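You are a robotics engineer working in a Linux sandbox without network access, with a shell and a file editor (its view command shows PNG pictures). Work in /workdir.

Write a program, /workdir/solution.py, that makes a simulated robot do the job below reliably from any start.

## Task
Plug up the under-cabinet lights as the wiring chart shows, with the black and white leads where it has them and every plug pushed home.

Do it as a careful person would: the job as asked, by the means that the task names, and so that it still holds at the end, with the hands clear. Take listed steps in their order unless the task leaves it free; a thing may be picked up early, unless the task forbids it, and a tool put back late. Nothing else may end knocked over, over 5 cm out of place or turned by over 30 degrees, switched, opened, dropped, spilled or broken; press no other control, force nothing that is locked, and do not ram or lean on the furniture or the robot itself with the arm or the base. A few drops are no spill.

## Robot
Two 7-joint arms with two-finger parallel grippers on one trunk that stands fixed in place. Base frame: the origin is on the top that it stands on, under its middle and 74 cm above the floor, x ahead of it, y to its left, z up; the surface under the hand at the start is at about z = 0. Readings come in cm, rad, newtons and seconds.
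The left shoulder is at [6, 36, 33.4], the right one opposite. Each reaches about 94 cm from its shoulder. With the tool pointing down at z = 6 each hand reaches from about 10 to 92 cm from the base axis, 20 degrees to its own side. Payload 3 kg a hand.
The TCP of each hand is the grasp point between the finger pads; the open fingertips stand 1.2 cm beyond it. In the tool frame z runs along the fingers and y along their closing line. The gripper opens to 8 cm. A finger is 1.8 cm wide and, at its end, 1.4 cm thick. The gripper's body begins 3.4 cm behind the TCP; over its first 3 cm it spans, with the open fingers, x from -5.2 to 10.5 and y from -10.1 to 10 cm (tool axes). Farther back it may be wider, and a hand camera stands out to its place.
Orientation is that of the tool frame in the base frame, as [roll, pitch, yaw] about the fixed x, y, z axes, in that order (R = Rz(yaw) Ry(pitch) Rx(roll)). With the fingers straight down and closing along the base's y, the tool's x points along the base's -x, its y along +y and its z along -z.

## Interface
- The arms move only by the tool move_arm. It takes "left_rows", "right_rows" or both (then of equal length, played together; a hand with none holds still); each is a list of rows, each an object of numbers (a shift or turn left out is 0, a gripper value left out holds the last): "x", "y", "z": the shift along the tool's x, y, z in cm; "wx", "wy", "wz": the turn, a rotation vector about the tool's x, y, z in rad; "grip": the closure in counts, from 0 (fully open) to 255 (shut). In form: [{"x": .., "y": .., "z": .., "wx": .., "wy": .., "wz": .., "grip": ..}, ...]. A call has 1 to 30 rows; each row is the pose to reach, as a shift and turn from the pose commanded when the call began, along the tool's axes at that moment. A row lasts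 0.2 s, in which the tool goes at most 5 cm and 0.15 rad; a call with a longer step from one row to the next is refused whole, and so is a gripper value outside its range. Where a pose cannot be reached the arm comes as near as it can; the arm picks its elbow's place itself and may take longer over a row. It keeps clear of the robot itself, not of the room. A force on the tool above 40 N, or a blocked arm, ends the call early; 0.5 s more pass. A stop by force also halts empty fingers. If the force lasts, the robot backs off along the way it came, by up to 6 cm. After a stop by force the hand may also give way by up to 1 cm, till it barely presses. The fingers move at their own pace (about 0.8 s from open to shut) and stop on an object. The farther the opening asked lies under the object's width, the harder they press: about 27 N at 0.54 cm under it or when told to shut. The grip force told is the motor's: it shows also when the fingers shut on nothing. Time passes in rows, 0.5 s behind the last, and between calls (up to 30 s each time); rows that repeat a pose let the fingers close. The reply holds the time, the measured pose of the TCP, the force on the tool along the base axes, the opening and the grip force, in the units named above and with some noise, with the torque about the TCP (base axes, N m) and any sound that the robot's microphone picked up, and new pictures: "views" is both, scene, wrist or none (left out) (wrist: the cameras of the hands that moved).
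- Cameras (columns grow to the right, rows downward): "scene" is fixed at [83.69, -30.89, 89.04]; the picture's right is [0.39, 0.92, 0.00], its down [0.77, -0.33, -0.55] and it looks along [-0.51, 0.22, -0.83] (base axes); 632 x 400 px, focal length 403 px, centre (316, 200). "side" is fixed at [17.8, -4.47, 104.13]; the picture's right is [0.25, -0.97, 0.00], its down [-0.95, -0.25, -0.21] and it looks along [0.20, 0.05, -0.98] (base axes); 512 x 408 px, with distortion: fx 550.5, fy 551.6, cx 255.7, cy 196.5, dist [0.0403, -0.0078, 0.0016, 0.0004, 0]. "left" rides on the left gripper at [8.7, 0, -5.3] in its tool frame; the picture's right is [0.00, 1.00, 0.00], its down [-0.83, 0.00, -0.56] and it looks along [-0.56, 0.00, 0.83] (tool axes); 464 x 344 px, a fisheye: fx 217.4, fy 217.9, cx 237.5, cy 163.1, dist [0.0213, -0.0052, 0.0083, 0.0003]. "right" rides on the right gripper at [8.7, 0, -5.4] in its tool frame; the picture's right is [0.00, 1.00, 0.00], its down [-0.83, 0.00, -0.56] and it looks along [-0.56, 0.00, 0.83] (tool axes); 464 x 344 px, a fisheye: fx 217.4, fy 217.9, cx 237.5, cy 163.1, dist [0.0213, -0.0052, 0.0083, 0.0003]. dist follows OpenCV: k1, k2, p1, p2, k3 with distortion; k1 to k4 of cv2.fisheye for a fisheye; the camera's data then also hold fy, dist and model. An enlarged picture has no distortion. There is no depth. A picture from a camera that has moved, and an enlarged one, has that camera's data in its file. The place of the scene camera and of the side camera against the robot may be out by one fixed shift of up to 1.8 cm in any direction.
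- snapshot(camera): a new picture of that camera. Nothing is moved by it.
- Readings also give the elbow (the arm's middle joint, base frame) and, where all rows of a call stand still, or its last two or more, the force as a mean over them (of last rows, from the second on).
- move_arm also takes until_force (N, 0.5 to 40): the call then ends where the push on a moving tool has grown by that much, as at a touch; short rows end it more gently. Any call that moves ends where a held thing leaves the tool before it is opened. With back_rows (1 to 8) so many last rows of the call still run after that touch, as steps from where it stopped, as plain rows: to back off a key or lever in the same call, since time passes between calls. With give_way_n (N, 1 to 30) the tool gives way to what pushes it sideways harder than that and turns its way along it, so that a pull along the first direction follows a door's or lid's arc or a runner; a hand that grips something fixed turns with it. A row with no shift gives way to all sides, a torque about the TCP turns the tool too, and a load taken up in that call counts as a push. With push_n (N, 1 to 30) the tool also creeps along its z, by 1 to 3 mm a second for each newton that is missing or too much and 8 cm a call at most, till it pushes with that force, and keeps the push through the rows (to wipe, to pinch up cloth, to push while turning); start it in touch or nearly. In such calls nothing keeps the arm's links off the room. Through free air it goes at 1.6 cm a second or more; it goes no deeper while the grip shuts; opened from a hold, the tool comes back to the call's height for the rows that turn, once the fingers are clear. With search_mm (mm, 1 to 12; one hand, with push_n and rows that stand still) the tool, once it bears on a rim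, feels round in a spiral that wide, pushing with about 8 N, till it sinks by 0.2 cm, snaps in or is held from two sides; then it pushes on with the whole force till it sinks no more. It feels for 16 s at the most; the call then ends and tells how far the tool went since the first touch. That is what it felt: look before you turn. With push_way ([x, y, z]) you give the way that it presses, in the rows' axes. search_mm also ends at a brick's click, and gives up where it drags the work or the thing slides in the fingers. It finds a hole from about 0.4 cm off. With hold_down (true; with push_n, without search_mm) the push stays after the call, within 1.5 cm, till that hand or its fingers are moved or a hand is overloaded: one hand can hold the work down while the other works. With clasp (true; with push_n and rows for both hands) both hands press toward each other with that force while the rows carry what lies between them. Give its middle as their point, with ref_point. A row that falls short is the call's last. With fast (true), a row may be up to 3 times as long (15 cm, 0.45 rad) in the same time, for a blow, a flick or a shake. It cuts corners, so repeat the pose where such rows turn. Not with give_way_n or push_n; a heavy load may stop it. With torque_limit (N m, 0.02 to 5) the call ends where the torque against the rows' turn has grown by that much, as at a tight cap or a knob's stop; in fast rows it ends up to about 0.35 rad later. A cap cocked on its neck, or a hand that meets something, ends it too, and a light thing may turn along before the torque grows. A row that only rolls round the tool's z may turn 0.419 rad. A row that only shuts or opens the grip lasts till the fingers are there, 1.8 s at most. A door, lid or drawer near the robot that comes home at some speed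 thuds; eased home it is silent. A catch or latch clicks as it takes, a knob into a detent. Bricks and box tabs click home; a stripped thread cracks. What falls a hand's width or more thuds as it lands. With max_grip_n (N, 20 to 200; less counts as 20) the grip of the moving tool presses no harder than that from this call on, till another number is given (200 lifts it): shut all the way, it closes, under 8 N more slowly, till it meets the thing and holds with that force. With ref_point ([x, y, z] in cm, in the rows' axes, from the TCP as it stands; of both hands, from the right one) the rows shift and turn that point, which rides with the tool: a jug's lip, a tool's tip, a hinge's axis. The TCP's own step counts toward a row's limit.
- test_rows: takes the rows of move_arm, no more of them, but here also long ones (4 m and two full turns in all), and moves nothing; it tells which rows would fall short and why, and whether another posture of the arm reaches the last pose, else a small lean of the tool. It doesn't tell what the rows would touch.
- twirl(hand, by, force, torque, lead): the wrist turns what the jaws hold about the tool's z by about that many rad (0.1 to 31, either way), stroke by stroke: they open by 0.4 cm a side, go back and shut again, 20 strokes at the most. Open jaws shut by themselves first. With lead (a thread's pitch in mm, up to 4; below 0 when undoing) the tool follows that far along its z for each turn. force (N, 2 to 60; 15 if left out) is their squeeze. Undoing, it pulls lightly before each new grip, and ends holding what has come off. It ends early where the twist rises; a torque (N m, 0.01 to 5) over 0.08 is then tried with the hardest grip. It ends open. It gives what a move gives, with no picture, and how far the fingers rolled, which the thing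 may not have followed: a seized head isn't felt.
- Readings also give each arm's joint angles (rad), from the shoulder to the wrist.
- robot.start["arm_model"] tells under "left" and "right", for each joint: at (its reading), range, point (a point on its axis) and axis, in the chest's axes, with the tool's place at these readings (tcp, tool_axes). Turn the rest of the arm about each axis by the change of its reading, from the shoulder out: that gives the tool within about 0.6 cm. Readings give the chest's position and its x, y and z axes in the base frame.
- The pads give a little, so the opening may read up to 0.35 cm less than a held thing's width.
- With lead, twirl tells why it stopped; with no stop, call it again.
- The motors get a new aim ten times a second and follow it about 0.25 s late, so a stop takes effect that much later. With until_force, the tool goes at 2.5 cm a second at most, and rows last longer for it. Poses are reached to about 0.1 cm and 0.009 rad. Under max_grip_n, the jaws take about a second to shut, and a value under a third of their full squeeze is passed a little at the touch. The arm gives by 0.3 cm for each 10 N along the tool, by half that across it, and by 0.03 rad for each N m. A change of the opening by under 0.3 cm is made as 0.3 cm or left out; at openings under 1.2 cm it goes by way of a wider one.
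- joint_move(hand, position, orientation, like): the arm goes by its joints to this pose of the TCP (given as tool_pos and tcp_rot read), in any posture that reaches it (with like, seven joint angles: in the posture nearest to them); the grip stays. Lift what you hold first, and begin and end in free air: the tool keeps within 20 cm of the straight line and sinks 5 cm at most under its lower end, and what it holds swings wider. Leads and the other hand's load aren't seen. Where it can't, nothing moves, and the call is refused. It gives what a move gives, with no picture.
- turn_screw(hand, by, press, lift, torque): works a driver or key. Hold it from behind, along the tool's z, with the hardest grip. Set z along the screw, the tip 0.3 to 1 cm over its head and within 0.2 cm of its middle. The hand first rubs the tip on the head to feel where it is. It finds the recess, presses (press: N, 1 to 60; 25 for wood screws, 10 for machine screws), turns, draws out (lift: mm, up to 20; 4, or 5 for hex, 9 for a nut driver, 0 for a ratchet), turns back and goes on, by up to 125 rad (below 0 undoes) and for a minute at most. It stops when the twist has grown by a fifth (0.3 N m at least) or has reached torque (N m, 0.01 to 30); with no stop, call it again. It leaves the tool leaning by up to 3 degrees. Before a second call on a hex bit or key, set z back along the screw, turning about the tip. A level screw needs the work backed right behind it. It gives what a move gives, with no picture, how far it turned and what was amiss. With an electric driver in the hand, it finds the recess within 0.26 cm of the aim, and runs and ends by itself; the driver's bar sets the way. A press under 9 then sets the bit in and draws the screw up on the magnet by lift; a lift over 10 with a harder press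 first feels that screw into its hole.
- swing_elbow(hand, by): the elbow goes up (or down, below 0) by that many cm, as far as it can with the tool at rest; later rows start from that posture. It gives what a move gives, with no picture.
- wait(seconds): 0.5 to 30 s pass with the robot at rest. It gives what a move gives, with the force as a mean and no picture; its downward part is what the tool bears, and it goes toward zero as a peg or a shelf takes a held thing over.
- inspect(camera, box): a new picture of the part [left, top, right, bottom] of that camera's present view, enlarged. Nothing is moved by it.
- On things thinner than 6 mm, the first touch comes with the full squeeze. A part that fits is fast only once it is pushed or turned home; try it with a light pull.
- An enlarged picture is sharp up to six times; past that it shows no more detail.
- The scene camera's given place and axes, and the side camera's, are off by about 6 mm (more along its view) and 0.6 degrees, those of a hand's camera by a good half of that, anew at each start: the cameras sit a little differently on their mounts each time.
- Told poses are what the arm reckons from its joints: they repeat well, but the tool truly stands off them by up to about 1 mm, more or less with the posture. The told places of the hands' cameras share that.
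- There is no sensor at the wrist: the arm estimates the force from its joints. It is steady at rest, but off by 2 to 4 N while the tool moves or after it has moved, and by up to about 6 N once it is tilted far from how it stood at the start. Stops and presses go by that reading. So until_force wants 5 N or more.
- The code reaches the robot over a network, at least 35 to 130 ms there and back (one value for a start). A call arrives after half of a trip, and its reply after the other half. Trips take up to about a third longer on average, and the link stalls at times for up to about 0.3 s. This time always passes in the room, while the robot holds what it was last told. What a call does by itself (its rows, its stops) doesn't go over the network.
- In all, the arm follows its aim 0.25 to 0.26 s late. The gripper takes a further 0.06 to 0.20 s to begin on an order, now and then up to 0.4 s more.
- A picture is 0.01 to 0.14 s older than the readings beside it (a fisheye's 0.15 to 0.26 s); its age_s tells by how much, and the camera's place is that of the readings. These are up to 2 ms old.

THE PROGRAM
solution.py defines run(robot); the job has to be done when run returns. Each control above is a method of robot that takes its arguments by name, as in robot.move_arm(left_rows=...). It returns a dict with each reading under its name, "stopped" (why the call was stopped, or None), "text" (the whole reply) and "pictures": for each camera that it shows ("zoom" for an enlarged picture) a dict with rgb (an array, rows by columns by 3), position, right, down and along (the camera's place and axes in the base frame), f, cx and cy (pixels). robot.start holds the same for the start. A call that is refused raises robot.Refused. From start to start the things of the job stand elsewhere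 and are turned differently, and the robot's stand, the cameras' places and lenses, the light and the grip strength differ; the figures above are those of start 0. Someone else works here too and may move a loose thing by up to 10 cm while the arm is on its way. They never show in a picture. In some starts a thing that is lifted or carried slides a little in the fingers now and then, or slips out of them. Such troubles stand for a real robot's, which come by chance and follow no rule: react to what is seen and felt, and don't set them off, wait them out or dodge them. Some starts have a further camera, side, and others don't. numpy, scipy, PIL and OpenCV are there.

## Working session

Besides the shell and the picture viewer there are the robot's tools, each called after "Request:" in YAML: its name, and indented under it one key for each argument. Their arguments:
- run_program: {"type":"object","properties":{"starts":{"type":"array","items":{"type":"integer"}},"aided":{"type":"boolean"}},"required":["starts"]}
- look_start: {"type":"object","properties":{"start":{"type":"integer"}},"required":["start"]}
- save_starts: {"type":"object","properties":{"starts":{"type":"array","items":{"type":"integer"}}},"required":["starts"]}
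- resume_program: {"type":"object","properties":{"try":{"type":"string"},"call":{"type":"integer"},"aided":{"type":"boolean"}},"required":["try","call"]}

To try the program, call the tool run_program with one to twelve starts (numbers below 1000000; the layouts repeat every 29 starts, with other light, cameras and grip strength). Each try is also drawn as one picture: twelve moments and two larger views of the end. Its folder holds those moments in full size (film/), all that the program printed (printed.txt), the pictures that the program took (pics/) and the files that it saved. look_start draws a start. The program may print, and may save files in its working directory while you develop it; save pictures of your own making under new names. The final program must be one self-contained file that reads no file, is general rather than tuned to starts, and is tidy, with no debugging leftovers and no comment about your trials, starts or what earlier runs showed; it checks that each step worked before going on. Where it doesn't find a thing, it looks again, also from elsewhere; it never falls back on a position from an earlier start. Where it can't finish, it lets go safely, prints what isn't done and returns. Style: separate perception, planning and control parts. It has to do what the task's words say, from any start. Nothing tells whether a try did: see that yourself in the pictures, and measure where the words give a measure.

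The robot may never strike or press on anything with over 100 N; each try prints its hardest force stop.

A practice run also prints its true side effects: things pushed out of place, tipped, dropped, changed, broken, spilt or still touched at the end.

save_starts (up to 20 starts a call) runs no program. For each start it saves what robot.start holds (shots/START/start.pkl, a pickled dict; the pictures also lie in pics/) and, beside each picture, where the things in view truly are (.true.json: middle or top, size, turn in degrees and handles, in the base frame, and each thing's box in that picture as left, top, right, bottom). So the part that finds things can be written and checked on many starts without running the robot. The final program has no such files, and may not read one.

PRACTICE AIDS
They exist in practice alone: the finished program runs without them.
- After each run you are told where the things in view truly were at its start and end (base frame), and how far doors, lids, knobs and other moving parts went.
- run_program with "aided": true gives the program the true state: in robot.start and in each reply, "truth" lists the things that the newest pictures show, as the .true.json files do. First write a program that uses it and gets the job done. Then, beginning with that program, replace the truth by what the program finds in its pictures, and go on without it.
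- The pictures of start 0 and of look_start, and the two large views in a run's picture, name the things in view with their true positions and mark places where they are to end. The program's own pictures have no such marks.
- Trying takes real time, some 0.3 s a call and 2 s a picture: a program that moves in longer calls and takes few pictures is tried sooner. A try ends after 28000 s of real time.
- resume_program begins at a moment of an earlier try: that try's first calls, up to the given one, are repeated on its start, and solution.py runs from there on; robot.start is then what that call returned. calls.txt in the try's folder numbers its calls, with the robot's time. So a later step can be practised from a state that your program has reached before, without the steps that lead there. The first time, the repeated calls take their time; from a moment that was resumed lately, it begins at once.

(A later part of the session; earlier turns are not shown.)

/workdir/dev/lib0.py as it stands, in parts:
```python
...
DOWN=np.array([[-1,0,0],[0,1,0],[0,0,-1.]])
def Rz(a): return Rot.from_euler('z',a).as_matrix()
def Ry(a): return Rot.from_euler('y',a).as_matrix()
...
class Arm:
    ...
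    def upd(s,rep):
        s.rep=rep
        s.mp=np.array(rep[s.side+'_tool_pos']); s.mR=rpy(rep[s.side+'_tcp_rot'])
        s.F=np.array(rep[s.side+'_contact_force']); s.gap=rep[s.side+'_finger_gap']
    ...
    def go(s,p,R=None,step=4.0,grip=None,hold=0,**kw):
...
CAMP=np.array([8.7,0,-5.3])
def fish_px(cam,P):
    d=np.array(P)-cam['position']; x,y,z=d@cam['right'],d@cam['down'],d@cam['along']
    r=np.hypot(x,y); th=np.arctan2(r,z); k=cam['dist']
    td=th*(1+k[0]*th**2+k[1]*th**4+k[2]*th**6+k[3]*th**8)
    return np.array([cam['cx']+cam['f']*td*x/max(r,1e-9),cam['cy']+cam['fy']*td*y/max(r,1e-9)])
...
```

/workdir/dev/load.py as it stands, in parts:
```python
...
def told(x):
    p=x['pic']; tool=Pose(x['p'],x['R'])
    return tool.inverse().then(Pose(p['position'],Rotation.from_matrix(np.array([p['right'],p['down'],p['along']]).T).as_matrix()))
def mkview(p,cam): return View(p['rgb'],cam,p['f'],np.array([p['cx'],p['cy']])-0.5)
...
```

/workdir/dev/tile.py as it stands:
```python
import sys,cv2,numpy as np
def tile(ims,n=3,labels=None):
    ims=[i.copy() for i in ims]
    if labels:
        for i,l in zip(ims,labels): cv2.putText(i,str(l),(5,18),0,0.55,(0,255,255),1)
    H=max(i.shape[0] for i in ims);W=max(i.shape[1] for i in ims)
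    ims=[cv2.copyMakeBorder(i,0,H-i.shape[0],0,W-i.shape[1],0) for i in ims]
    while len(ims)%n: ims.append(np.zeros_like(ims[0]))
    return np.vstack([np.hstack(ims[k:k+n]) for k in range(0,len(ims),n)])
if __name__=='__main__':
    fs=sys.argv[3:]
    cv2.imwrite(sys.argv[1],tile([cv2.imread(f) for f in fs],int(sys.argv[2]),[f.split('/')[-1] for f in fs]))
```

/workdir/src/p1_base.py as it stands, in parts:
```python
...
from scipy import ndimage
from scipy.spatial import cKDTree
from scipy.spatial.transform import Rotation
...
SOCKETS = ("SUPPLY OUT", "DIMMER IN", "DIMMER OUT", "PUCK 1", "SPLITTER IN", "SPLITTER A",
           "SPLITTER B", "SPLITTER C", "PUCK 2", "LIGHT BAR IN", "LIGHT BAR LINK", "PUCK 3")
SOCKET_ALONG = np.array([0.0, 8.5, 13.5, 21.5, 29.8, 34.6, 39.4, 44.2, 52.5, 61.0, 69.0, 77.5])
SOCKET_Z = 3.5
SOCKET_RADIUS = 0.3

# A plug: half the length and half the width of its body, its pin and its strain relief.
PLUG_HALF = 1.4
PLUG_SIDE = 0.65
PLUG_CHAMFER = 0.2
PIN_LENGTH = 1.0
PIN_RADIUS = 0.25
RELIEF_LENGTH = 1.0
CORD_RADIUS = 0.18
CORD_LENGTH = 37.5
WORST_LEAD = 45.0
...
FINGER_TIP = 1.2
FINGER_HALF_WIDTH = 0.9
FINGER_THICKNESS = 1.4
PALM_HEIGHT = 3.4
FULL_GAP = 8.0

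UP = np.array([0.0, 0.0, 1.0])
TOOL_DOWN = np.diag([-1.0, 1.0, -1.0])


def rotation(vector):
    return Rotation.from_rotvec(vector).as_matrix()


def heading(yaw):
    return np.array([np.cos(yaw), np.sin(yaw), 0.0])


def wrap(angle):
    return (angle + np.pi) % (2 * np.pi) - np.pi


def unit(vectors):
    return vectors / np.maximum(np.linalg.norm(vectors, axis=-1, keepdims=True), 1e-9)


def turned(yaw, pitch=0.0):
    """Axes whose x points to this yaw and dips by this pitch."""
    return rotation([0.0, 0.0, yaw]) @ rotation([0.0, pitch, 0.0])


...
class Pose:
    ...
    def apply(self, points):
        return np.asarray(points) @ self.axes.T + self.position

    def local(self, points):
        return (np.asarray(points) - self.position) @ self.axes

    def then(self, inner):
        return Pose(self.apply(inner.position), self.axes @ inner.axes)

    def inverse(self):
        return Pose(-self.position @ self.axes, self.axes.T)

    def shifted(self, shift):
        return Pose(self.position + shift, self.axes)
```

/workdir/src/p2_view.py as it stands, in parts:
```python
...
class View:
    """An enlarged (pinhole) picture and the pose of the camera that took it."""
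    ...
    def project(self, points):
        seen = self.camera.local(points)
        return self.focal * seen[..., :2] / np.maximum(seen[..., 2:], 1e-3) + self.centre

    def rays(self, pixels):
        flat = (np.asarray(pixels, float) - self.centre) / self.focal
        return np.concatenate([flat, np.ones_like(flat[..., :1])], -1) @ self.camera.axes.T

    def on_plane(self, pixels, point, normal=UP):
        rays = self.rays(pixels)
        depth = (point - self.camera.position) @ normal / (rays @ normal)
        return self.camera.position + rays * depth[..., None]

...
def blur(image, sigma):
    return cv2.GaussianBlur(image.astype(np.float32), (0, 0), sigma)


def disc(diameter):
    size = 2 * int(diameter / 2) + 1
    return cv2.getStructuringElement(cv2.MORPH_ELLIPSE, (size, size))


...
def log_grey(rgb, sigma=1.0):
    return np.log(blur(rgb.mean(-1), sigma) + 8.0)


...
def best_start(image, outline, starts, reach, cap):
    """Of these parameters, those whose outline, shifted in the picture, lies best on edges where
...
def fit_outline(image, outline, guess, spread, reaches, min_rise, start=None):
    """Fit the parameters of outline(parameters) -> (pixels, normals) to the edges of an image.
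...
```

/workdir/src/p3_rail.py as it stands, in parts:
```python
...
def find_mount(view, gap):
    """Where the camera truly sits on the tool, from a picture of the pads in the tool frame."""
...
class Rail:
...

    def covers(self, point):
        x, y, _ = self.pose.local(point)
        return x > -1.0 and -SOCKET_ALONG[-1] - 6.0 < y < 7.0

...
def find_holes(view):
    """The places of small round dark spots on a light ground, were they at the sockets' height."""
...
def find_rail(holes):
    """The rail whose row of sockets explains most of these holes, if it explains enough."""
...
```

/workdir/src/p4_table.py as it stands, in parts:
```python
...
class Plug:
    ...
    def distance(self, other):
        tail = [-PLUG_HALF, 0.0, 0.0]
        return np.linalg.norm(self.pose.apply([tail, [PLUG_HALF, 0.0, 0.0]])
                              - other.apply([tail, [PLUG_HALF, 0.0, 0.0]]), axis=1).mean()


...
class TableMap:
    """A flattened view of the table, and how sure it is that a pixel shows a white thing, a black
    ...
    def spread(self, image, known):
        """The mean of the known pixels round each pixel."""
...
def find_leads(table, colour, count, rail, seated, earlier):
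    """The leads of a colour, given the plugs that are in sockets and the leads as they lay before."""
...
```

View /workdir/dev/t.png

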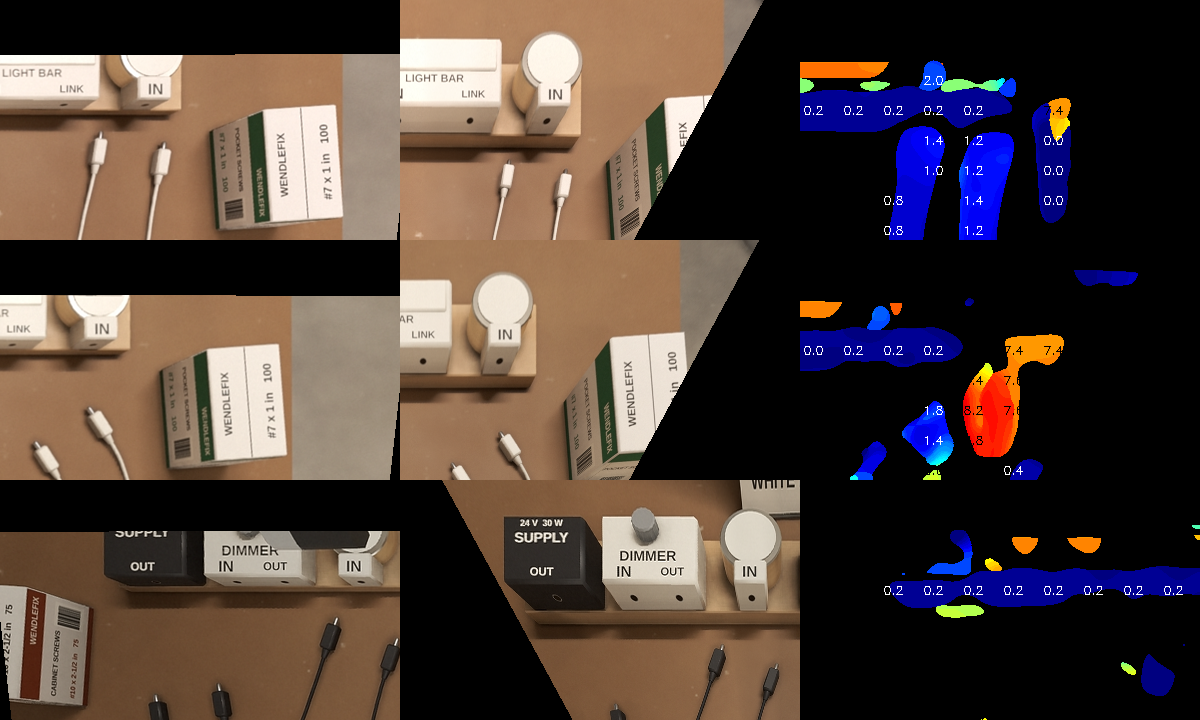

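```bash
cd /workdir
cat dev/lib0.py > solution.py && cat >> solution.py <<'E'
def run(robot):
    L=Arm(robot,'left');R=Arm(robot,'right')
    r=np.radians; out=[]
    lens={s:robot.start['pictures'][s] for s in ('left','right')}
    def settle(A): A.upd(robot.wait(seconds=0.5))
    def zoom(A,tag,box):
        rep=robot.inspect(camera=A.side,box=box); out.append(dict(tag=tag,side=A.side,pic=rep['pictures']['zoom'],p=A.mp,R=A.mR,gap=A.gap,Lp=L.mp,LR=L.mR,truth=None))
    def zoom_on(A,tag,pts):
        cam=dict(lens[A.side]); cam['position']=A.mp+A.mR@CAMP
        cam['right']=A.mR@[0,1,0]; cam['down']=A.mR@[-.827,0,-.562]; cam['along']=A.mR@[-.562,0,.827]
        px=np.array([fish_px(cam,p) for p in pts]); lo=np.clip(px.min(0),0,[464,344]); hi=np.clip(px.max(0),0,[464,344])
        zoom(A,tag,[int(lo[0]),int(lo[1]),int(hi[0]),int(hi[1])])
    def at(c,tilt,yaw=0):
        Q=Rz(yaw)@Ry(r(34.2-tilt))@DOWN; return np.array(c)-Q@CAMP,Q
    L.go([L.p[0],L.p[1],38]); R.go([R.p[0],R.p[1],38])
    R.go([36,-42,38],DOWN); L.go([45,30,38],DOWN,grip=185)
    for A,s in ((L,1),(R,-1)):
        A.go(*at([34,30*s,30],5),grip=185,hold=3); settle(A); zoom(A,'finger',[177,170,297,290])
    R.go(*at([45,-30,30],34,r(90))); R.go(*at([45,-25,28.4],80,r(90)))
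    for yaw in (0,45,90):
        L.go([45,15,25],Rz(r(yaw))@DOWN); settle(L); settle(R)
        zoom_on(R,'hand',[[33,15,22],[57,15,38]])
    L.go([36,45,38],DOWN)
    R.go(*at([36,-30,30],34))
    for y in (-36,-10):
        for z,t in ((17,50),(40,30)):
            R.go(*at([30,y,z],t)); settle(R); zoom_on(R,'dev',[[48.5,y-14,0],[55,y+14,8]])
    R.go([36,-52,38],DOWN)
    for y in (36,):
        for z,t in ((40,30),(17,50)):
            L.go(*at([30,y,z],t)); settle(L); zoom_on(L,'dev',[[48.5,y-14,0],[55,y+14,8]])
    L.go([36,45,38],DOWN)
    pickle.dump(out,open('out.pkl','wb'))
E
```

```text
(no output)
```

Request:
run_program:
  starts: [5]
  aided: true

```text
start 5: the program ran to its end; ended at 66 s after 46 calls; force stops 0; side effects: none; picture: runs/012_start5/film.png
truly, at the start (base frame, cm): black lead middle [25.0, 42.1, 0.3]; black plug middle [36.0, 38.3, 0.7], turned -127.0 degrees; black plug middle [31.8, 32.7, 0.7], turned -127.0 degrees; black lead middle [32.5, 11.0, 0.3]; black plug middle [42.6, 16.8, 0.7], turned -77.0 degrees; black plug middle [44.0, 10.0, 0.7], turned -80.0 degrees; white lead middle [24.1, 6.2, 0.4]; white plug middle [34.8, 11.5, 0.7], turned -79.0 degrees; white plug middle [35.2, 4.6, 0.7], turned -77.0 degrees; white lead middle [28.9, 1.2, 0.3]; white plug middle [39.9, -0.1, 0.7], turned -117.0 degrees; white plug middle [37.9, -7.0, 0.7], turned -121.0 degrees; white lead middle [23.9, -21.0, 0.3]; white plug middle [31.6, -12.2, 0.7], turned -59.0 degrees; white plug middle [35.2, -18.2, 0.7], turned -59.0 degrees; white lead middle [32.7, -34.2, 0.3]
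truly, at the end (base frame, cm): black lead middle [25.0, 42.1, 0.3]; black plug middle [36.0, 38.3, 0.7], turned -127.0 degrees; black plug middle [31.8, 32.7, 0.7], turned -127.0 degrees; black lead middle [32.5, 11.0, 0.3]; black plug middle [42.6, 16.8, 0.7], turned -77.0 degrees; black plug middle [44.0, 10.0, 0.7], turned -80.0 degrees; white lead middle [24.1, 6.2, 0.4]; white plug middle [34.8, 11.5, 0.7], turned -79.0 degrees; white plug middle [35.2, 4.6, 0.7], turned -77.0 degrees; white lead middle [28.9, 1.2, 0.3]; white plug middle [39.9, -0.1, 0.7], turned -117.0 degrees; white plug middle [37.9, -7.0, 0.7], turned -121.0 degrees; white lead middle [23.9, -21.0, 0.3]; white plug middle [31.6, -12.2, 0.7], turned -59.0 degrees; white plug middle [35.2, -18.2, 0.7], turned -59.0 degrees; white lead middle [32.7, -34.2, 0.3]
```

```bash
cd /workdir && python3 - <<'E'
import sys,cv2,numpy as np,pickle
sys.path.insert(0,'dev')
from tile import tile
o=pickle.load(open('runs/012_start5/out.pkl','rb'))
ims=[x['pic']['rgb'][...,::-1] for x in o if x['tag']!='finger']
cv2.imwrite('dev/t.png',tile([np.ascontiguousarray(i[::-1,::-1]) for i in ims],3,list(range(9))))
E
mv runs/012_start5 runs/x012_start5
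```

```text
(no output)
```

View /workdir/dev/t.png

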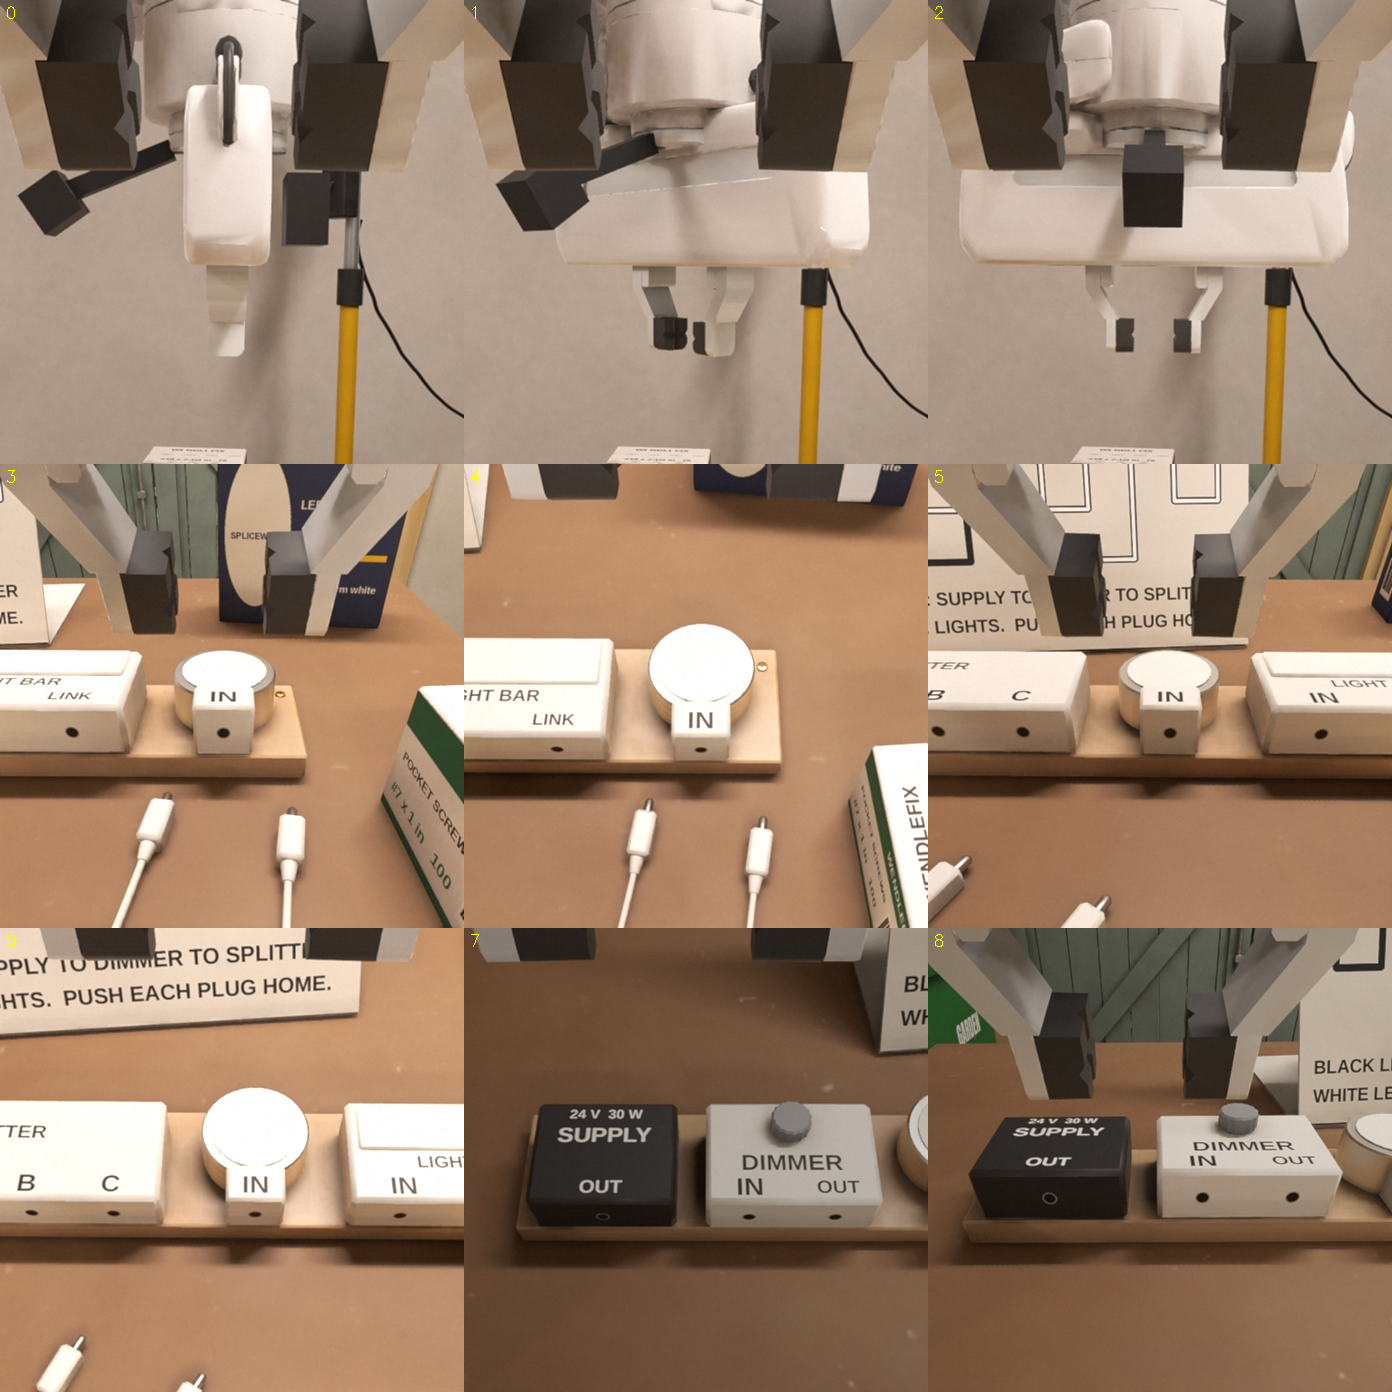

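```bash
cd /workdir && cat > dev/t_dim.py <<'E'
exec(open('/workdir/dev/load.py').read())
o=pickle.load(open('runs/x012_start5/out.pkl','rb')); M={}
for side in ('left','right'):
    xs=[x for x in o if x['side']==side]; ms=[told(x) for x in xs]
    m=Pose(np.mean([a.position for a in ms],0),Rotation.from_matrix([a.axes for a in ms]).mean().as_matrix())
    M[side]=find_mount(mkview(xs[0]['pic'],m),xs[0]['gap']); print(M[side].position)
X=[x for x in o if x['tag']!='finger']; V=[mkview(x['pic'],Pose(x['p'],x['R']).then(M[x['side']])) for x in X]
px=lambda k,u,v: np.array([463-(u-464*(k%3)),463-(v-464*(k//3))],float)
def hand(k,u,v,axis,val):
    T=Pose(X[k]['Lp'],X[k]['LR']); n=T.axes[:,axis]; return T.local(V[k].on_plane(px(k,u,v),T.position+n*val,n))
print('side view, near end of palm')
for u,v in ((184,250),(270,250),(195,264),(262,264),(186,130)): print(hand(0,u,v,1,-10))
print('block',hand(0,284,243,1,-1.5),hand(0,328,243,1,-1.5),hand(0,328,175,1,-1.5),'cam',hand(0,52,236,1,-1.3),hand(0,18,195,1,-1.3),'tip',hand(0,215,355,1,-2.5),hand(0,244,355,1,-2.5))
print('rear view')
for u,v in ((962,245),(972,262),(1340,245),(1330,263),(1108,350),(1134,350),(1106,320),(1086,285),(1086,268),(1200,350),(1174,350),(1222,285)): print(hand(2,u,v,0,1.0 if 1000<u<1300 else 1.8))
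print('cam',hand(2,1123,226,0,9),hand(2,1183,226,0,9))
def tri(*obs):
    A=np.zeros((3,3));b=np.zeros(3)
    for k,u,v in obs:
        d=unit(V[k].rays(px(k,u,v))); P=np.eye(3)-np.outer(d,d); A+=P; b+=P@V[k].camera.position
    return np.linalg.solve(A,b)
print('hole',tri((3,223,733),(4,701,749)),'IN',tri((3,222,696),(4,701,720)),'LINK',tri((3,70,696),(4,553,719)),'puck top',tri((3,226,670),(4,701,665)),'ledge',tri((3,305,759),(4,780,761)),'box',tri((3,421,687),(4,873,746)))
print('sup hole',tri((7,602,1216),(8,1049,1198)),'dim in',tri((7,749,1217),(8,1202,1197)),'knob',tri((7,791,1118),(8,1239,1111)),'OUT',tri((7,600,1186),(8,1048,1161)),'DIMMER',tri((7,792,1162),(8,1243,1146)))
E
python3 -W ignore dev/t_dim.py
```

```text
[ 8.48 -0.36 -5.03]
[ 8.76 -0.19 -5.25]
side view, near end of palm
[  1.65 -10.    -3.93]
[ -1.82 -10.    -3.95]
[  1.21 -10.    -3.38]
[ -1.5  -10.    -3.39]
[  1.54 -10.    -8.54]
block [-3.02 -1.5  -4.48] [-5.29 -1.5  -4.49] [-5.19 -1.5  -7.87] cam [ 8.97 -1.3  -4.79] [10.64 -1.3  -6.83] tip [ 0.51 -2.5   1.22] [-0.98 -2.5   1.21]
rear view
[ 1.8   9.69 -4.31]
[ 1.8   9.22 -3.46]
[ 1.8  -9.61 -4.41]
[ 1.8  -9.14 -3.5 ]
[1.   2.32 1.12]
[1.   0.93 1.12]
[ 1.    2.42 -0.47]
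[ 1.    3.46 -2.3 ]
[ 1.    3.45 -3.19]
[ 1.   -2.59  1.1 ]
[ 1.   -1.2   1.11]
[ 1.   -3.7  -2.34]
cam [ 9.    1.15 -4.89] [ 9.   -1.33 -4.9 ]
hole [ 48.41 -36.05   3.5 ] IN [ 49.35 -36.03   5.31] LINK [ 49.48 -27.57   5.21] puck top [ 53.55 -36.13   4.71] ledge [ 48.63 -40.92   1.44] box [ 46.56 -45.17   7.49]
sup hole [48.37 41.4   3.56] dim in [48.29 32.94  3.64] knob [53.36 30.47  6.31] OUT [49.4  41.37  5.29] DIMMER [51.04 30.46  5.24]
```

```bash
cd /workdir
python3 - <<'E'
import pickle,numpy as np
s=pickle.load(open('shots/0/start.pkl','rb'))
print([k for k in s.keys()])
for side in ('left','right'):
    m=s['arm_model'][side]
    print(side,[(j['at'],j['range']) for j in m['joints']] if isinstance(m,dict) and 'joints' in m else m)
print({k:v for k,v in s['pictures']['left'].items() if k!='rgb'})
E
grep -rhi "allow a turn" runs/*/printed.txt | head -5 | cut -c1-600
```

```text
['stopped', 'text', 'time', 'left_tool_pos', 'left_tcp_rot', 'left_contact_force', 'left_moment', 'left_finger_gap', 'left_grip_force', 'left_joint angles', 'left_elbow', 'right_tool_pos', 'right_tcp_rot', 'right_contact_force', 'right_moment', 'right_finger_gap', 'right_grip_force', 'right_joint angles', 'right_elbow', 'chest position', 'chest axes', 'pictures', 'arm_model']
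left {'at': [0.42569, 0.05864, 0.06562, 2.07939, 0.00035, 1.00304, 0.4955], 'range': [[-2.86234, 2.86234], [-1.72788, 1.72788], [-2.86234, 2.86234], [0.10472, 3.03687], [-2.86234, 2.86234], [-0.57596, 3.12414], [-3.64774, 2.07694]], 'point': [[6.0, 36.0, 0.0], [6.0, 36.0, 0.0], [7.69, 35.24, 31.55], [14.95, 31.35, 31.07], [47.39, 13.93, 17.4], [47.39, 13.93, 17.4], [55.14, 9.74, 6.71]], 'axis': [[0.0, 0.0, -1.0], [0.4129, 0.9108, 0.0], [-0.0533, 0.0242, -0.9983], [0.4717, 0.8818, -0.0038], [-0.7428, 0.3997, 0.5371], [0.4715, 0.8819, -0.0041], [0.0013, 0.004, 1.0]], 'slides': [False, False, False, False, False, False, False], 'tcp': [55.12, 9.7, -3.29], 'tool_axes': [[-1.0, -0.0046, 0.0013], [-0.0046, 1.0, -0.004], [-0.0013, -0.004, -1.0]]}
right {'at': [0.07575, -0.44942, 0.07435, 2.51868, 0.03718, 1.07111, 0.12479], 'range': [[-2.86234, 2.86234], [-1.72788, 1.72788], [-2.86234, 2.86234], [0.10472, 3.03687], [-2.86234, 2.86234], [-0.57596, 3.12414], [-3.64774, 2.07694]], 'point': [[6.0, -36.0, 0.0], [6.0, -36.0, 0.0], [-7.69, -37.04, 28.47], [-0.35, -35.87, 32.04], [36.98, -30.87, 20.89], [36.98, -30.87, 20.89], [45.72, -29.77, 10.2]], 'axis': [[0.0, 0.0, 1.0], [-0.0756, 0.9971, 0.0], [-0.4332, -0.0328, 0.9007], [-0.142, 0.9893, -0.0322], [0.8711, 0.1095, -0.4788], [-0.1245, 0.9922, 0.0003], [0.0004, 0.0004, -1.0]], 'slides': [False, False, False, False, False, False, False], 'tcp': [45.72, -29.77, 0.2], 'tool_axes': [[-1.0, -0.0001, -0.0004], [-0.0001, 1.0, 0.0004], [0.0004, 0.0004, -1.0]]}
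{'position': array([46.47,  9.71, 35.36]), 'right': array([-0.0048,  1.    , -0.004 ]), 'down': array([0.827 , 0.0062, 0.5621]), 'along': array([ 5.622e-01, -6.000e-04, -8.271e-01]), 'f': 217.4, 'cx': 237.5, 'cy': 163.1, 'fy': 217.9, 'dist': array([ 0.0213, -0.0052,  0.0083,  0.0003]), 'model': 'fisheye', 'age_s': 0.176}
right joints allow a turn about the tool's z of: [2.967, -4.712]
left joints allow a turn about the tool's z of: [4.363, -1.222]
left joints allow a turn about the tool's z of: [3.665, -2.618]
left joints allow a turn about the tool's z of: [3.665, -2.618]
```

```bash
cd /workdir && cat > src/p5_close.py <<'E'
# ======================================================================================
# Perception: a plug and a socket from close by
# ======================================================================================

def ring(x, radius, count=16):
    angles = np.linspace(0, 2 * np.pi, count, endpoint=False)
    return np.column_stack([np.full(count, x), radius * np.cos(angles), radius * np.sin(angles)])


def corners(x, y, z):
    return np.array(list(itertools.product(x, y, z)), float)


def plug_parts():
    """The corners of a plug's convex parts: body, strain relief, pin and the first bit of cord."""
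    half, both = np.array([PLUG_HALF, PLUG_SIDE, PLUG_SIDE]), (-1, 1)
    body = np.vstack([corners(both, both, both) * (half - PLUG_CHAMFER * (1 - axis)) for axis in np.eye(3)])
    tail, tip = -PLUG_HALF - RELIEF_LENGTH, PLUG_HALF + PIN_LENGTH
    return (body, np.vstack([ring(-PLUG_HALF, RELIEF_RADII[0]), ring(tail, RELIEF_RADII[1])]),
            np.vstack([ring(PLUG_HALF, PIN_RADIUS), ring(tip, PIN_RADIUS)]),
            np.vstack([ring(tail, CORD_RADIUS), ring(tail - 1.0, CORD_RADIUS + 0.1)]))


def silhouette(view, pose, covers=()):
    """Points on the outline of a plug's body and relief, in the plug's frame, and their normals in
    the picture. `covers` are the corners of convex things that hide or adjoin the plug."""
    parts = plug_parts()
    shapes = [np.float32(view.project(solid)) for solid in [*map(pose.apply, parts), *covers]]
    points, normals = [], []
    for part, shape in zip(parts[:2], shapes):
        others = [cv2.convexHull(other) for other in shapes if other is not shape]
        order = cv2.convexHull(shape, returnPoints=False)[:, 0]
        for first, last in zip(order, np.roll(order, -1)):
            run = shape[last] - shape[first]
            normal = unit(run[::-1] * [1.0, -1.0])
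            normal *= np.sign(normal @ (shape[first] - shape.mean(0)))
            count = int(np.linalg.norm(run) / 4)
            for share in (np.arange(count) + 0.5) / count if count else ():
                beside = tuple(map(float, shape[first] + share * run + 2 * normal))
                if all(cv2.pointPolygonTest(other, beside, True) < -3 for other in others):
                    points.append(part[first] + share * (part[last] - part[first]))
                    normals.append(normal)
    return np.array(points), np.array(normals)


def plug_image(rgb, colour):
    """An image that is low on a plug of this colour and high on the table, lit or shaded."""
    light = np.log(blur(rgb, 1.2) + 8.0)
    return light[..., 0] - light[..., 2] + (0.5 if colour == "black" else -0.5) * light.mean(-1)


def fit_plug(view, colour, guess, spread, starts, reach, covers=()):
    """A plug's pose near a guess, or None. `spread` and `starts` are shifts and turns in the
    plug's frame; `reach` is how far from the guess, in cm, it is looked for."""
    def pose(change):
        return guess.then(Pose(change[:3], rotation(change[3:])))

    def whole_outline(change):
        points, normals = silhouette(view, pose(change), covers)
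        return view.project(pose(change).apply(points)), normals

    image = plug_image(view.rgb, colour)
    scale = view.focal / view.camera.local(guess.position)[2]
    start = best_start(image, whole_outline, starts, int(reach * scale), 0.06)
    for reaches in ((8, 6), (4, 4)):
        points, normals = silhouette(view, pose(start[0]), covers)
        change, on_edge = fit_outline(image, lambda trial: (view.project(pose(trial).apply(points)), normals),
                                      np.zeros(6), spread, reaches, 0.025, start)
        start = change, np.zeros(2)
    sides = [on_edge[normals @ way > 0.7] for way in heading_pairs(view, pose(change))]
    seen = on_edge.mean() > 0.6 and min(side.mean() for side in sides if len(side)) > 0.25
    return pose(change) if seen else None


def heading_pairs(view, pose):
    """The ways in a picture along and across a plug, each both ways."""
    along = unit(np.diff(view.project(pose.apply([[0.0, 0.0, 0.0], [1.0, 0.0, 0.0]])), axis=0)[0])
    across = along[::-1] * [1.0, -1.0]
    return along, -along, across, -across


def find_lying_plug(view, plug):
    yaws = np.outer(np.linspace(-0.3, 0.3, 7), [0.0, 0.0, 0.0, 0.0, 0.0, 1.0])
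    return fit_plug(view, plug.colour, plug.pose, [1.5, 1.5, 0.08, 0.08, 0.05, 0.3], yaws, 1.2)


def find_held_plug(view, colour, guess, gap):
    """The pose in the tool frame of a plug between the pads, from a picture in that frame."""
    pads = [corners((-FINGER_HALF_WIDTH, FINGER_HALF_WIDTH), side * (gap / 2 + np.array([-0.05, FINGER_THICKNESS])),
                    (-0.7, FINGER_TIP)) for side in (-1, 1)]
    pitches = np.outer(np.linspace(-0.3, 0.3, 9), [0.0, 0.0, 0.0, 0.0, 1.0, 0.0])
    return fit_plug(view, colour, guess, [0.4, 0.05, 0.25, 0.02, 0.15, 0.02], pitches, 0.7, pads)


def find_socket(view, mouth, axes):
    """The ray to the middle of a socket's dark hole near this place, or None."""
    rim = ring(0.0, SOCKET_RADIUS, 32)

    def outline(change):
        pixels = view.project(Pose(mouth, axes).apply(change[2] * rim + [0.0, change[0], change[1]]))
        tangents = np.roll(pixels, 1, 0) - np.roll(pixels, -1, 0)
        normals = unit(tangents[:, ::-1] * [1.0, -1.0])
        return pixels, normals * np.sign(np.sum(normals * (pixels - pixels.mean(0))))

    image, guess = log_grey(view.rgb), np.array([0.0, 0.0, 1.0])
    reach = int(0.7 * view.focal / view.camera.local(mouth)[2])
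    change, on_edge = fit_outline(image, outline, guess, [0.5, 0.5, 0.05], (5, 4, 4), 0.015,
                                  best_start(image, outline, [guess], reach, 0.05))
    found = mouth + axes @ [0.0, change[0], change[1]]
    return (view.camera.position, unit(found - view.camera.position)) if on_edge.mean() > 0.65 else None


def meeting_point(rays, guess, spread):
    """The point that best fits these rays (origin, way) and a guess with this spread."""
    weights = [np.diag(1 / np.square(spread))] + [(np.eye(3) - np.outer(way, way)) / 0.025 ** 2 for _, way in rays]
    places = [guess] + [origin for origin, _ in rays]
    return np.linalg.solve(sum(weights), sum(weight @ place for weight, place in zip(weights, places)))


E
cat > src/p7_plan.py <<'E'
# ======================================================================================
# Planning: what is in the way, and which plug goes next
# ======================================================================================

@dataclass
class Grasp:
    """Where the tool takes hold, how far open it comes, and how far the hand would then reach
    into other things."""
    tool: Pose
    gap: float
    clash: float


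@dataclass
class Step:
    """Take hold with this hand, and bring the plug to its socket, or else drag it to `aside`."""
    plug: Plug
    socket: int
    side: str
    grasp: Grasp
    aside: Pose = None
    cost: float = 0.0


def hand_boxes(gap):
    """The hand with a margin, as boxes in the tool frame: least x, most x, half width, bottom."""
    fingers = gap / 2 + FINGER_THICKNESS
    return np.array([[-1.1, 1.1, fingers + 0.2, FINGER_TIP], [-1.3, 1.3, fingers + 1.3, -0.6],
                     [-2.3, 2.3, 10.4, -3.1], [-5.7, -2.6, 2.5, -4.1], [6.5, 11.0, 1.8, -4.4]])


def clash(tool, gap, tops):
    """How deep the worst of these points lies in the hand, or in its way as it comes down."""
    points = tool.local(tops[np.linalg.norm(tops[:, :2] - tool.position[:2], axis=1) < 12.0])
    x, y, z = points.T[:, :, None]
    least, most, half, bottom = hand_boxes(gap).T
    return np.max(np.minimum(np.minimum(x - least, most - x), np.minimum(half - np.abs(y), bottom - z)), initial=0.0)


def tool_on(pose, back, rise, roll=0.0):
    """The tool's pose above a thing with this frame: rolled about its x, `back` behind its origin."""
    axes = pose.axes @ rotation([roll, 0.0, 0.0])
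    return Pose(pose.position + axes @ [-back, 0.0, rise], axes @ TOOL_DOWN)


def ease(share):
    share = np.clip(share, 0.0, 1.0)
    return share * share * (3 - 2 * share)


class Scene:
    """The tops of everything on the table, as clouds of points."""

    def __init__(self, table, rail, leads):
        self.rail, self.leads, self.eye = rail, leads, table.view.camera.position
        self.plugs = [plug for lead in leads for plug in lead.plugs]
        self.cords = [self.raised_cord(lead) for lead in leads]
        self.bodies = [plug.pose.apply(corners(np.linspace(-PLUG_HALF, PLUG_HALF, 8), (-PLUG_SIDE, 0, PLUG_SIDE),
                                               [PLUG_SIDE])) for plug in self.plugs]
        along = np.arange(-SOCKET_ALONG[-1] - 5.0, 5.5, 0.5)
        profile = [(-0.8, BOARD_TOP), *((x, DEVICE_TOP) for x in np.arange(-0.2, 3.0, 0.5)),
                   *((x, KNOB_TOP) for x in np.arange(3.3, 8.0, 0.5))]
        self.fixed = np.vstack([rail.pose.apply(corners([x], along, [top - SOCKET_Z])) for x, top in profile]
                               + [self.clutter(table)])

    def raised_cord(self, lead):
        """A cord's middle line: it rises to its plugs, and over other plugs that it crosses."""
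        run = 0.5 * np.arange(len(lead.cord))
        heights = [CORD_RADIUS + (plug.pose.position[2] - CORD_RADIUS) * ease(1 - way / span)
                   for plug, way in zip(lead.plugs, (run, run[::-1]))
                   for span in [5.0 if plug.socket is None else 15.0]]
        for plug in self.plugs:
            within = np.all(np.abs(plug.pose.local(lead.cord)[:, :2]) < [PLUG_HALF, PLUG_SIDE - 0.1], axis=1)
            if within.any() and plug.socket is None and all(plug is not own for own in lead.plugs):
                apart = np.abs(run[:, None] - run[within]).min(1)
                heights.append(CORD_RADIUS + 2 * PLUG_SIDE * ease(1 - apart / 7.0))
        share = (np.max(heights, 0) - CORD_RADIUS) / (self.eye[2] - CORD_RADIUS)
        return lead.cord + share[:, None] * (self.eye - lead.cord)

    def clutter(self, table):
        """Things that are no leads. A broad one is taken to be tall, a narrow one to be low."""
        leads = np.zeros(table.thing.shape, np.uint8)
        lines = [(cord, 1.0) for cord in self.cords] + [
            (plug.pose.apply([[-PLUG_HALF, 0.0, 0.0], [PLUG_HALF + 0.3, 0.0, 0.0]]), 2.6) for plug in self.plugs]
        for line, width in lines:
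            cv2.polylines(leads, [np.int32(np.round(table.view.project(line)))], False, 1, int(width / table.cell))
        strange = cv2.morphologyEx(np.uint8(table.thing > 0.6) & (1 - leads), cv2.MORPH_OPEN, disc(0.7 / table.cell))
        broad = cv2.morphologyEx(np.uint8(table.bulky), cv2.MORPH_OPEN, disc(5.5 / table.cell))
        broad = cv2.dilate(broad, disc(2.5 / table.cell)) & (strange | table.bulky)
        tops = []
        for mask, height in ((strange, LOW_THING), (broad, TALL_THING)):
            feet = table.view.on_plane(np.argwhere(mask[::3, ::3])[:, ::-1] * 3, 0 * UP)
            standing = (table.at(mask, feet + 0.5 * height * UP, 1.0) > 0.5) & ~self.rail.covers(feet)
            tops.append(feet[standing] + height * UP)
        return np.vstack(tops)

    def tops(self, plug, free=4.0):
        """All but this plug and so many cm of its cord."""
        clouds = [self.fixed] + [body for body, other in zip(self.bodies, self.plugs) if other is not plug]
        for lead, cord in zip(self.leads, self.cords):
            skip = int(2 * free)
            cord = cord[skip:] if lead.plugs[0] is plug else cord[:-skip] if lead.plugs[1] is plug else cord
            clouds.append(cord + CORD_RADIUS * UP)
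        return np.vstack(clouds)

    def cord_of(self, plug):
        return next(cord[::way] for lead, cord in zip(self.leads, self.cords)
                    for own, way in zip(lead.plugs, (1, -1)) if own is plug)


def plan_grasp(pose, tops):
    """The best hold on a plug that lies at this pose. Fingers that stay high pass over flat cords,
    and a roll of the hand lifts one end of the palm."""
    level = Pose(pose.position, turned(np.arctan2(pose.axes[1, 0], pose.axes[0, 0])))
    tops = tops[np.linalg.norm(tops[:, :2] - pose.position[:2], axis=1) < 13.0]
    x, y, z = level.local(tops).T
    across_pin = np.max(np.minimum(np.minimum(x, 2.6 - x), np.minimum(0.8 - np.abs(y), z)), initial=0.0)
    best = None
    for back, rise, roll, gap in itertools.product((0.2, 0.55, -0.2), (0.8, 1.02), (0.0, 0.09, -0.09, 0.16, -0.16),
                                                   (2.3, 1.9)):
        if rise < 1.0 and abs(roll) > 0.05:
            continue
        tool = tool_on(level, back, rise, roll)
        grasp = Grasp(tool, gap, max(clash(tool, gap, tops), across_pin))
        cost = 10 * grasp.clash + abs(back - 0.2) + 0.5 * rise + 4 * abs(roll) - 0.3 * gap
        if best is None or cost < best[0]:
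            best = cost, grasp
    return best[1]


def plan_roll(seat, held, tops):
    """The roll about the pin at which the hand is clearest of things while it pushes a plug home."""
    def cost(roll):
        tools = [seat.then(Pose(np.array([x, 0.0, 0.0]), rotation([roll, 0.0, 0.0]))).then(held.inverse())
                 for x in (-2.2, -1.0)]
        return max(clash(tool, 2.0, tops) for tool in tools) + abs(roll)

    return min((0.0, 0.08, -0.08, 0.16, -0.16), key=cost)


def hands_for(tools, shoulders):
    """The hands that reach all these poses of the tool, the handiest first."""
    places = np.array([tool.position[:2] for tool in tools])
    yaws = np.array([np.arctan2(-tool.axes[1, 0], -tool.axes[0, 0]) for tool in tools])
    reach = {side: np.linalg.norm(places - shoulder[:2], axis=1) for side, shoulder in shoulders.items()}
    able = [side for side, shoulder in shoulders.items() if reach[side].max() < 74.0 and reach[side].min() > 17.0
            and np.all(np.abs(yaws * np.sign(shoulder[1]) + 0.8) < 2.15)]
    return sorted(able, key=lambda side: reach[side].mean())


def assign_sockets(leads, wiring, rail, taken):
    """Each loose plug with its socket, so that the plugs travel least in all."""
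    def travel(plugs, sockets):
        return sum(np.sum((plug.pose.position - rail.mouth(socket)) ** 2) for plug, socket in zip(plugs, sockets))

    pairs = []
    for lead in leads:
        for plug, mate in (lead.plugs, lead.plugs[::-1]):
            pairs += [(plug, sum(wire.sockets) - mate.socket) for wire in wiring
                      if plug.socket is None and mate.socket in wire.sockets]
    for colour in ("black", "white"):
        free = [lead for lead in leads if lead.colour == colour and all(plug.socket is None for plug in lead.plugs)]
        wires = [wire for wire in wiring if wire.colour == colour and not set(wire.sockets) & set(taken)]
        ways = [[min(wire.sockets, wire.sockets[::-1], key=lambda sockets: travel(lead.plugs, sockets))
                 for wire in wires] for lead in free]
        costs = np.reshape([[travel(lead.plugs, way) for way in row] for lead, row in zip(free, ways)],
                           (len(free), len(wires)))
        for row, column in zip(*linear_sum_assignment(costs)):
            pairs += zip(free[row].plugs, ways[row][column])
    return [(plug, socket) for plug, socket in pairs if socket not in taken]


def covered(scene, plug, socket):
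    """About how many loose plugs the cord would come to lie over, were this plug in its socket."""
    seat, cord = scene.rail.seat(socket), scene.cord_of(plug)
    share = np.linspace(0.0, 1.0, 12)[:, None]
    start, bend, end = seat.position, seat.apply([-9.0, 0.0, 0.0]), cord[len(cord) // 2]
    lane = ((1 - share) ** 2 * start + 2 * share * (1 - share) * bend + share ** 2 * end)[:9, :2]
    return sum(ease(2 - np.linalg.norm(lane - other.pose.position[:2], axis=1).min() / 2.5)
               for other in scene.plugs if other is not plug and other.socket is None)


def plan_drag(scene, plug, socket, shoulders):
    """A way to take a plug by its cord and draw it to where it can be picked up, or None."""
    cord, steps = scene.cord_of(plug), []
    for index in range(4, 30, 2):
        tops, run = scene.tops(plug, index / 2 + 3.5), cord[index - 2] - cord[index + 2]
        yaw = np.arctan2(run[1], run[0])
        for tool_yaw in (yaw, yaw + np.pi):
            tool = tool_on(Pose(cord[index] * [1, 1, 0], turned(tool_yaw)), 0.0, FINGER_TIP + 0.08)
            if hands_for([tool], shoulders) and cord[index, 2] < 0.9:
                steps.append((10 * clash(tool, 1.6, tops) + 0.1 * index, index, tool, yaw))
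    best = None
    for cost, index, tool, yaw in sorted(steps, key=lambda entry: entry[0])[:2]:
        tops = scene.tops(plug, CORD_LENGTH - 6.0)
        hold = Grasp(tool, 1.6, clash(tool, 1.6, scene.tops(plug, index / 2 + 3.5)))
        turn = -np.clip(wrap(plug.yaw - scene.rail.yaw), -1.2, 1.2) * (abs(wrap(plug.yaw - scene.rail.yaw)) > 1.2)
        for length, veer in itertools.product((4.0, 7.0, 10.0, 13.0), np.linspace(-1.2, 1.2, 7)):
            aside = Pose(tool.position - length * heading(yaw + veer), turned(turn) @ tool.axes)
            lying = aside.then(tool.inverse()).then(plug.pose)
            sides = hands_for([tool, aside], shoulders)
            if not sides or lying.position[0] < 18.0:
                continue
            way = max(clash(Pose(tool.position + share * (aside.position - tool.position), aside.axes), 0.4, scene.fixed)
                      for share in (0.25, 0.5, 0.75, 1.0))
            total = cost + 20 * way + 6 * plan_grasp(lying, tops).clash + 0.1 * length + 0.8 * abs(veer)
            if best is None or total < best.cost:
                best = Step(plug, socket, sides[0], hold, aside, total)
    return best


def next_step(scene, pairs, shoulders, mishaps):
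    """The plug to move next: one that is easy to take, and whose cord will bury no other. If none
    can be taken, the one that is easiest to drag free. `mishaps` are poses where a hold failed."""
    steps = []
    for plug, socket in pairs:
        grasp = plan_grasp(plug.pose, scene.tops(plug))
        sides = hands_for([grasp.tool, tool_on(scene.rail.seat(socket), 0.0, 0.0)], shoulders)
        failures = sum(plug.distance(pose) < 1.5 for pose in mishaps)
        begun = any(mate.socket is not None for lead in scene.leads for mate in lead.plugs
                    if any(own is plug for own in lead.plugs))
        travel = np.linalg.norm(plug.pose.position - scene.rail.mouth(socket))
        cost = 8 * grasp.clash + 2 * covered(scene, plug, socket) + 0.02 * travel - 0.7 * begun + 3 * failures
        usable = sides and grasp.clash < 0.25 and failures < 2
        steps.append(Step(plug, socket, sides[0] if usable else None, grasp, None, cost))
    steps.sort(key=lambda step: step.cost)
    direct = [step for step in steps if step.side]
    if direct:
        return direct[0]
    drags = [drag for step in steps for drag in [plan_drag(scene, step.plug, step.socket, shoulders)] if drag]
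    return min(drags, default=None,
               key=lambda drag: drag.cost + 3 * sum(drag.plug.distance(pose) < 1.5 for pose in mishaps))


E
cat > src/p6_chart.py <<'E'
@dataclass
class Wire:
    colour: str
    sockets: tuple


def read_chart(view):
    return [Wire("black", (0, 1)), Wire("black", (2, 4)), Wire("white", (3, 5)), Wire("white", (6, 8)),
            Wire("white", (7, 9)), Wire("white", (10, 11))]


E
cat > src/p8_hand.py <<'E'
# ======================================================================================
# Control: one hand
# ======================================================================================

class Mishap(Exception):
    """A step didn't go as planned."""


def closure(gap):
    return int(round(255 * (1 - gap / FULL_GAP)))


class Hand:
    def __init__(self, robot, side):
        self.robot, self.side = robot, side
        self.note(robot.start)
        self.lens = robot.start["pictures"][side]
        axes = np.column_stack([self.lens[name] for name in ("right", "down", "along")])
        camera = Pose(np.array(self.lens["position"]), Rotation.from_matrix(axes).as_matrix())
        self.mount = self.pose.inverse().then(camera)
        self.shoulder = np.array(robot.start["arm_model"][side]["point"][0]) + robot.start["chest position"]

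    def note(self, reply):
        self.pose = Pose(np.array(reply[f"{self.side}_tool_pos"], float),
                         Rotation.from_euler("xyz", reply[f"{self.side}_tcp_rot"]).as_matrix())
        self.gap = reply[f"{self.side}_finger_gap"]
        return reply

    def play(self, rows, **options):
        return self.note(self.robot.move_arm(**{f"{self.side}_rows": rows}, **options))

    def move(self, target, step=4.0, gap=None, guard=None, settle=False):
        """Go straight to a pose. With a guard, stop at a push of so many newtons. Gives the reply."""
        way = self.pose.inverse().then(target)
        change = np.r_[way.position, Rotation.from_matrix(way.axes).as_rotvec()]
        count = int(max(np.linalg.norm(change[:3]) / step, np.linalg.norm(change[3:]) / 0.13)) + 1
        count = min(count, 27)
        rows = [dict(zip(("x", "y", "z", "wx", "wy", "wz"), (change * min(index / count, 1.0)).tolist()))
                for index in range(1, count + 1 + 3 * settle)]
        if gap is not None:
            rows[0]["grip"] = closure(gap)
        return self.play(rows, **({"until_force": guard} if guard else {}))

    def reach(self, target, **options):
        """Like move, but the hand has to get there."""
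        reply = self.move(target, **options)
        if not reply["stopped"] and np.linalg.norm(self.pose.position - target.position) > 0.6:
            reply = self.move(target, **options)
        if reply["stopped"] or np.linalg.norm(self.pose.position - target.position) > 0.6:
            raise Mishap(reply["stopped"] or "the hand fell short")

    def rise_to(self, height, **options):
        if self.pose.position[2] < height:
            self.move(self.pose.shifted((height - self.pose.position[2]) * UP), **options)

    def grip(self, gap):
        return self.play([{"grip": closure(gap)}, {}])

    def aim_camera(self, eye, tilt, gap=None):
        """Put the camera at a place, looking ahead by this angle from straight down."""
        slant = np.arccos(self.mount.axes[2, 2])
        axes = turned(0.0, slant - tilt) @ TOOL_DOWN
        self.reach(Pose(eye - axes @ self.mount.position, axes), gap=gap, settle=True)

    def look(self, points, in_tool=False):
        """An enlarged picture that shows these points, which may be given in the tool frame."""
        camera, lens = self.mount if in_tool else self.pose.then(self.mount), self.lens
        seen = camera.local(points)
        angle = np.arctan2(np.linalg.norm(seen[:, :2], axis=1), seen[:, 2])
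        bent = angle * np.polyval([*lens["dist"][::-1], 1.0], angle ** 2)
        pixels = unit(seen[:, :2]) * bent[:, None] * [lens["f"], lens["fy"]] + [lens["cx"], lens["cy"]]
        size = np.array(lens["rgb"].shape[1::-1])
        low = np.clip(pixels.min(0), 0, size - 40)
        box = np.r_[low, np.clip(pixels.max(0), low + 40, size)].astype(int).tolist()
        zoom = self.robot.inspect(camera=self.side, box=box)["pictures"]["zoom"]
        return View(zoom["rgb"], camera, zoom["f"], np.array([zoom["cx"], zoom["cy"]]) - 0.5)

    def look_round(self, point, radius, in_tool=False):
        camera = self.mount if in_tool else self.pose.then(self.mount)
        way = unit(point - camera.position)
        across = unit(np.cross(way, camera.axes[:, 0]))
        spokes = np.array([across, np.cross(way, across)])
        return self.look(point + radius * np.vstack([spokes, -spokes]), in_tool)


E
cat > src/p9_job.py <<'E'
# ======================================================================================
# Control: the job
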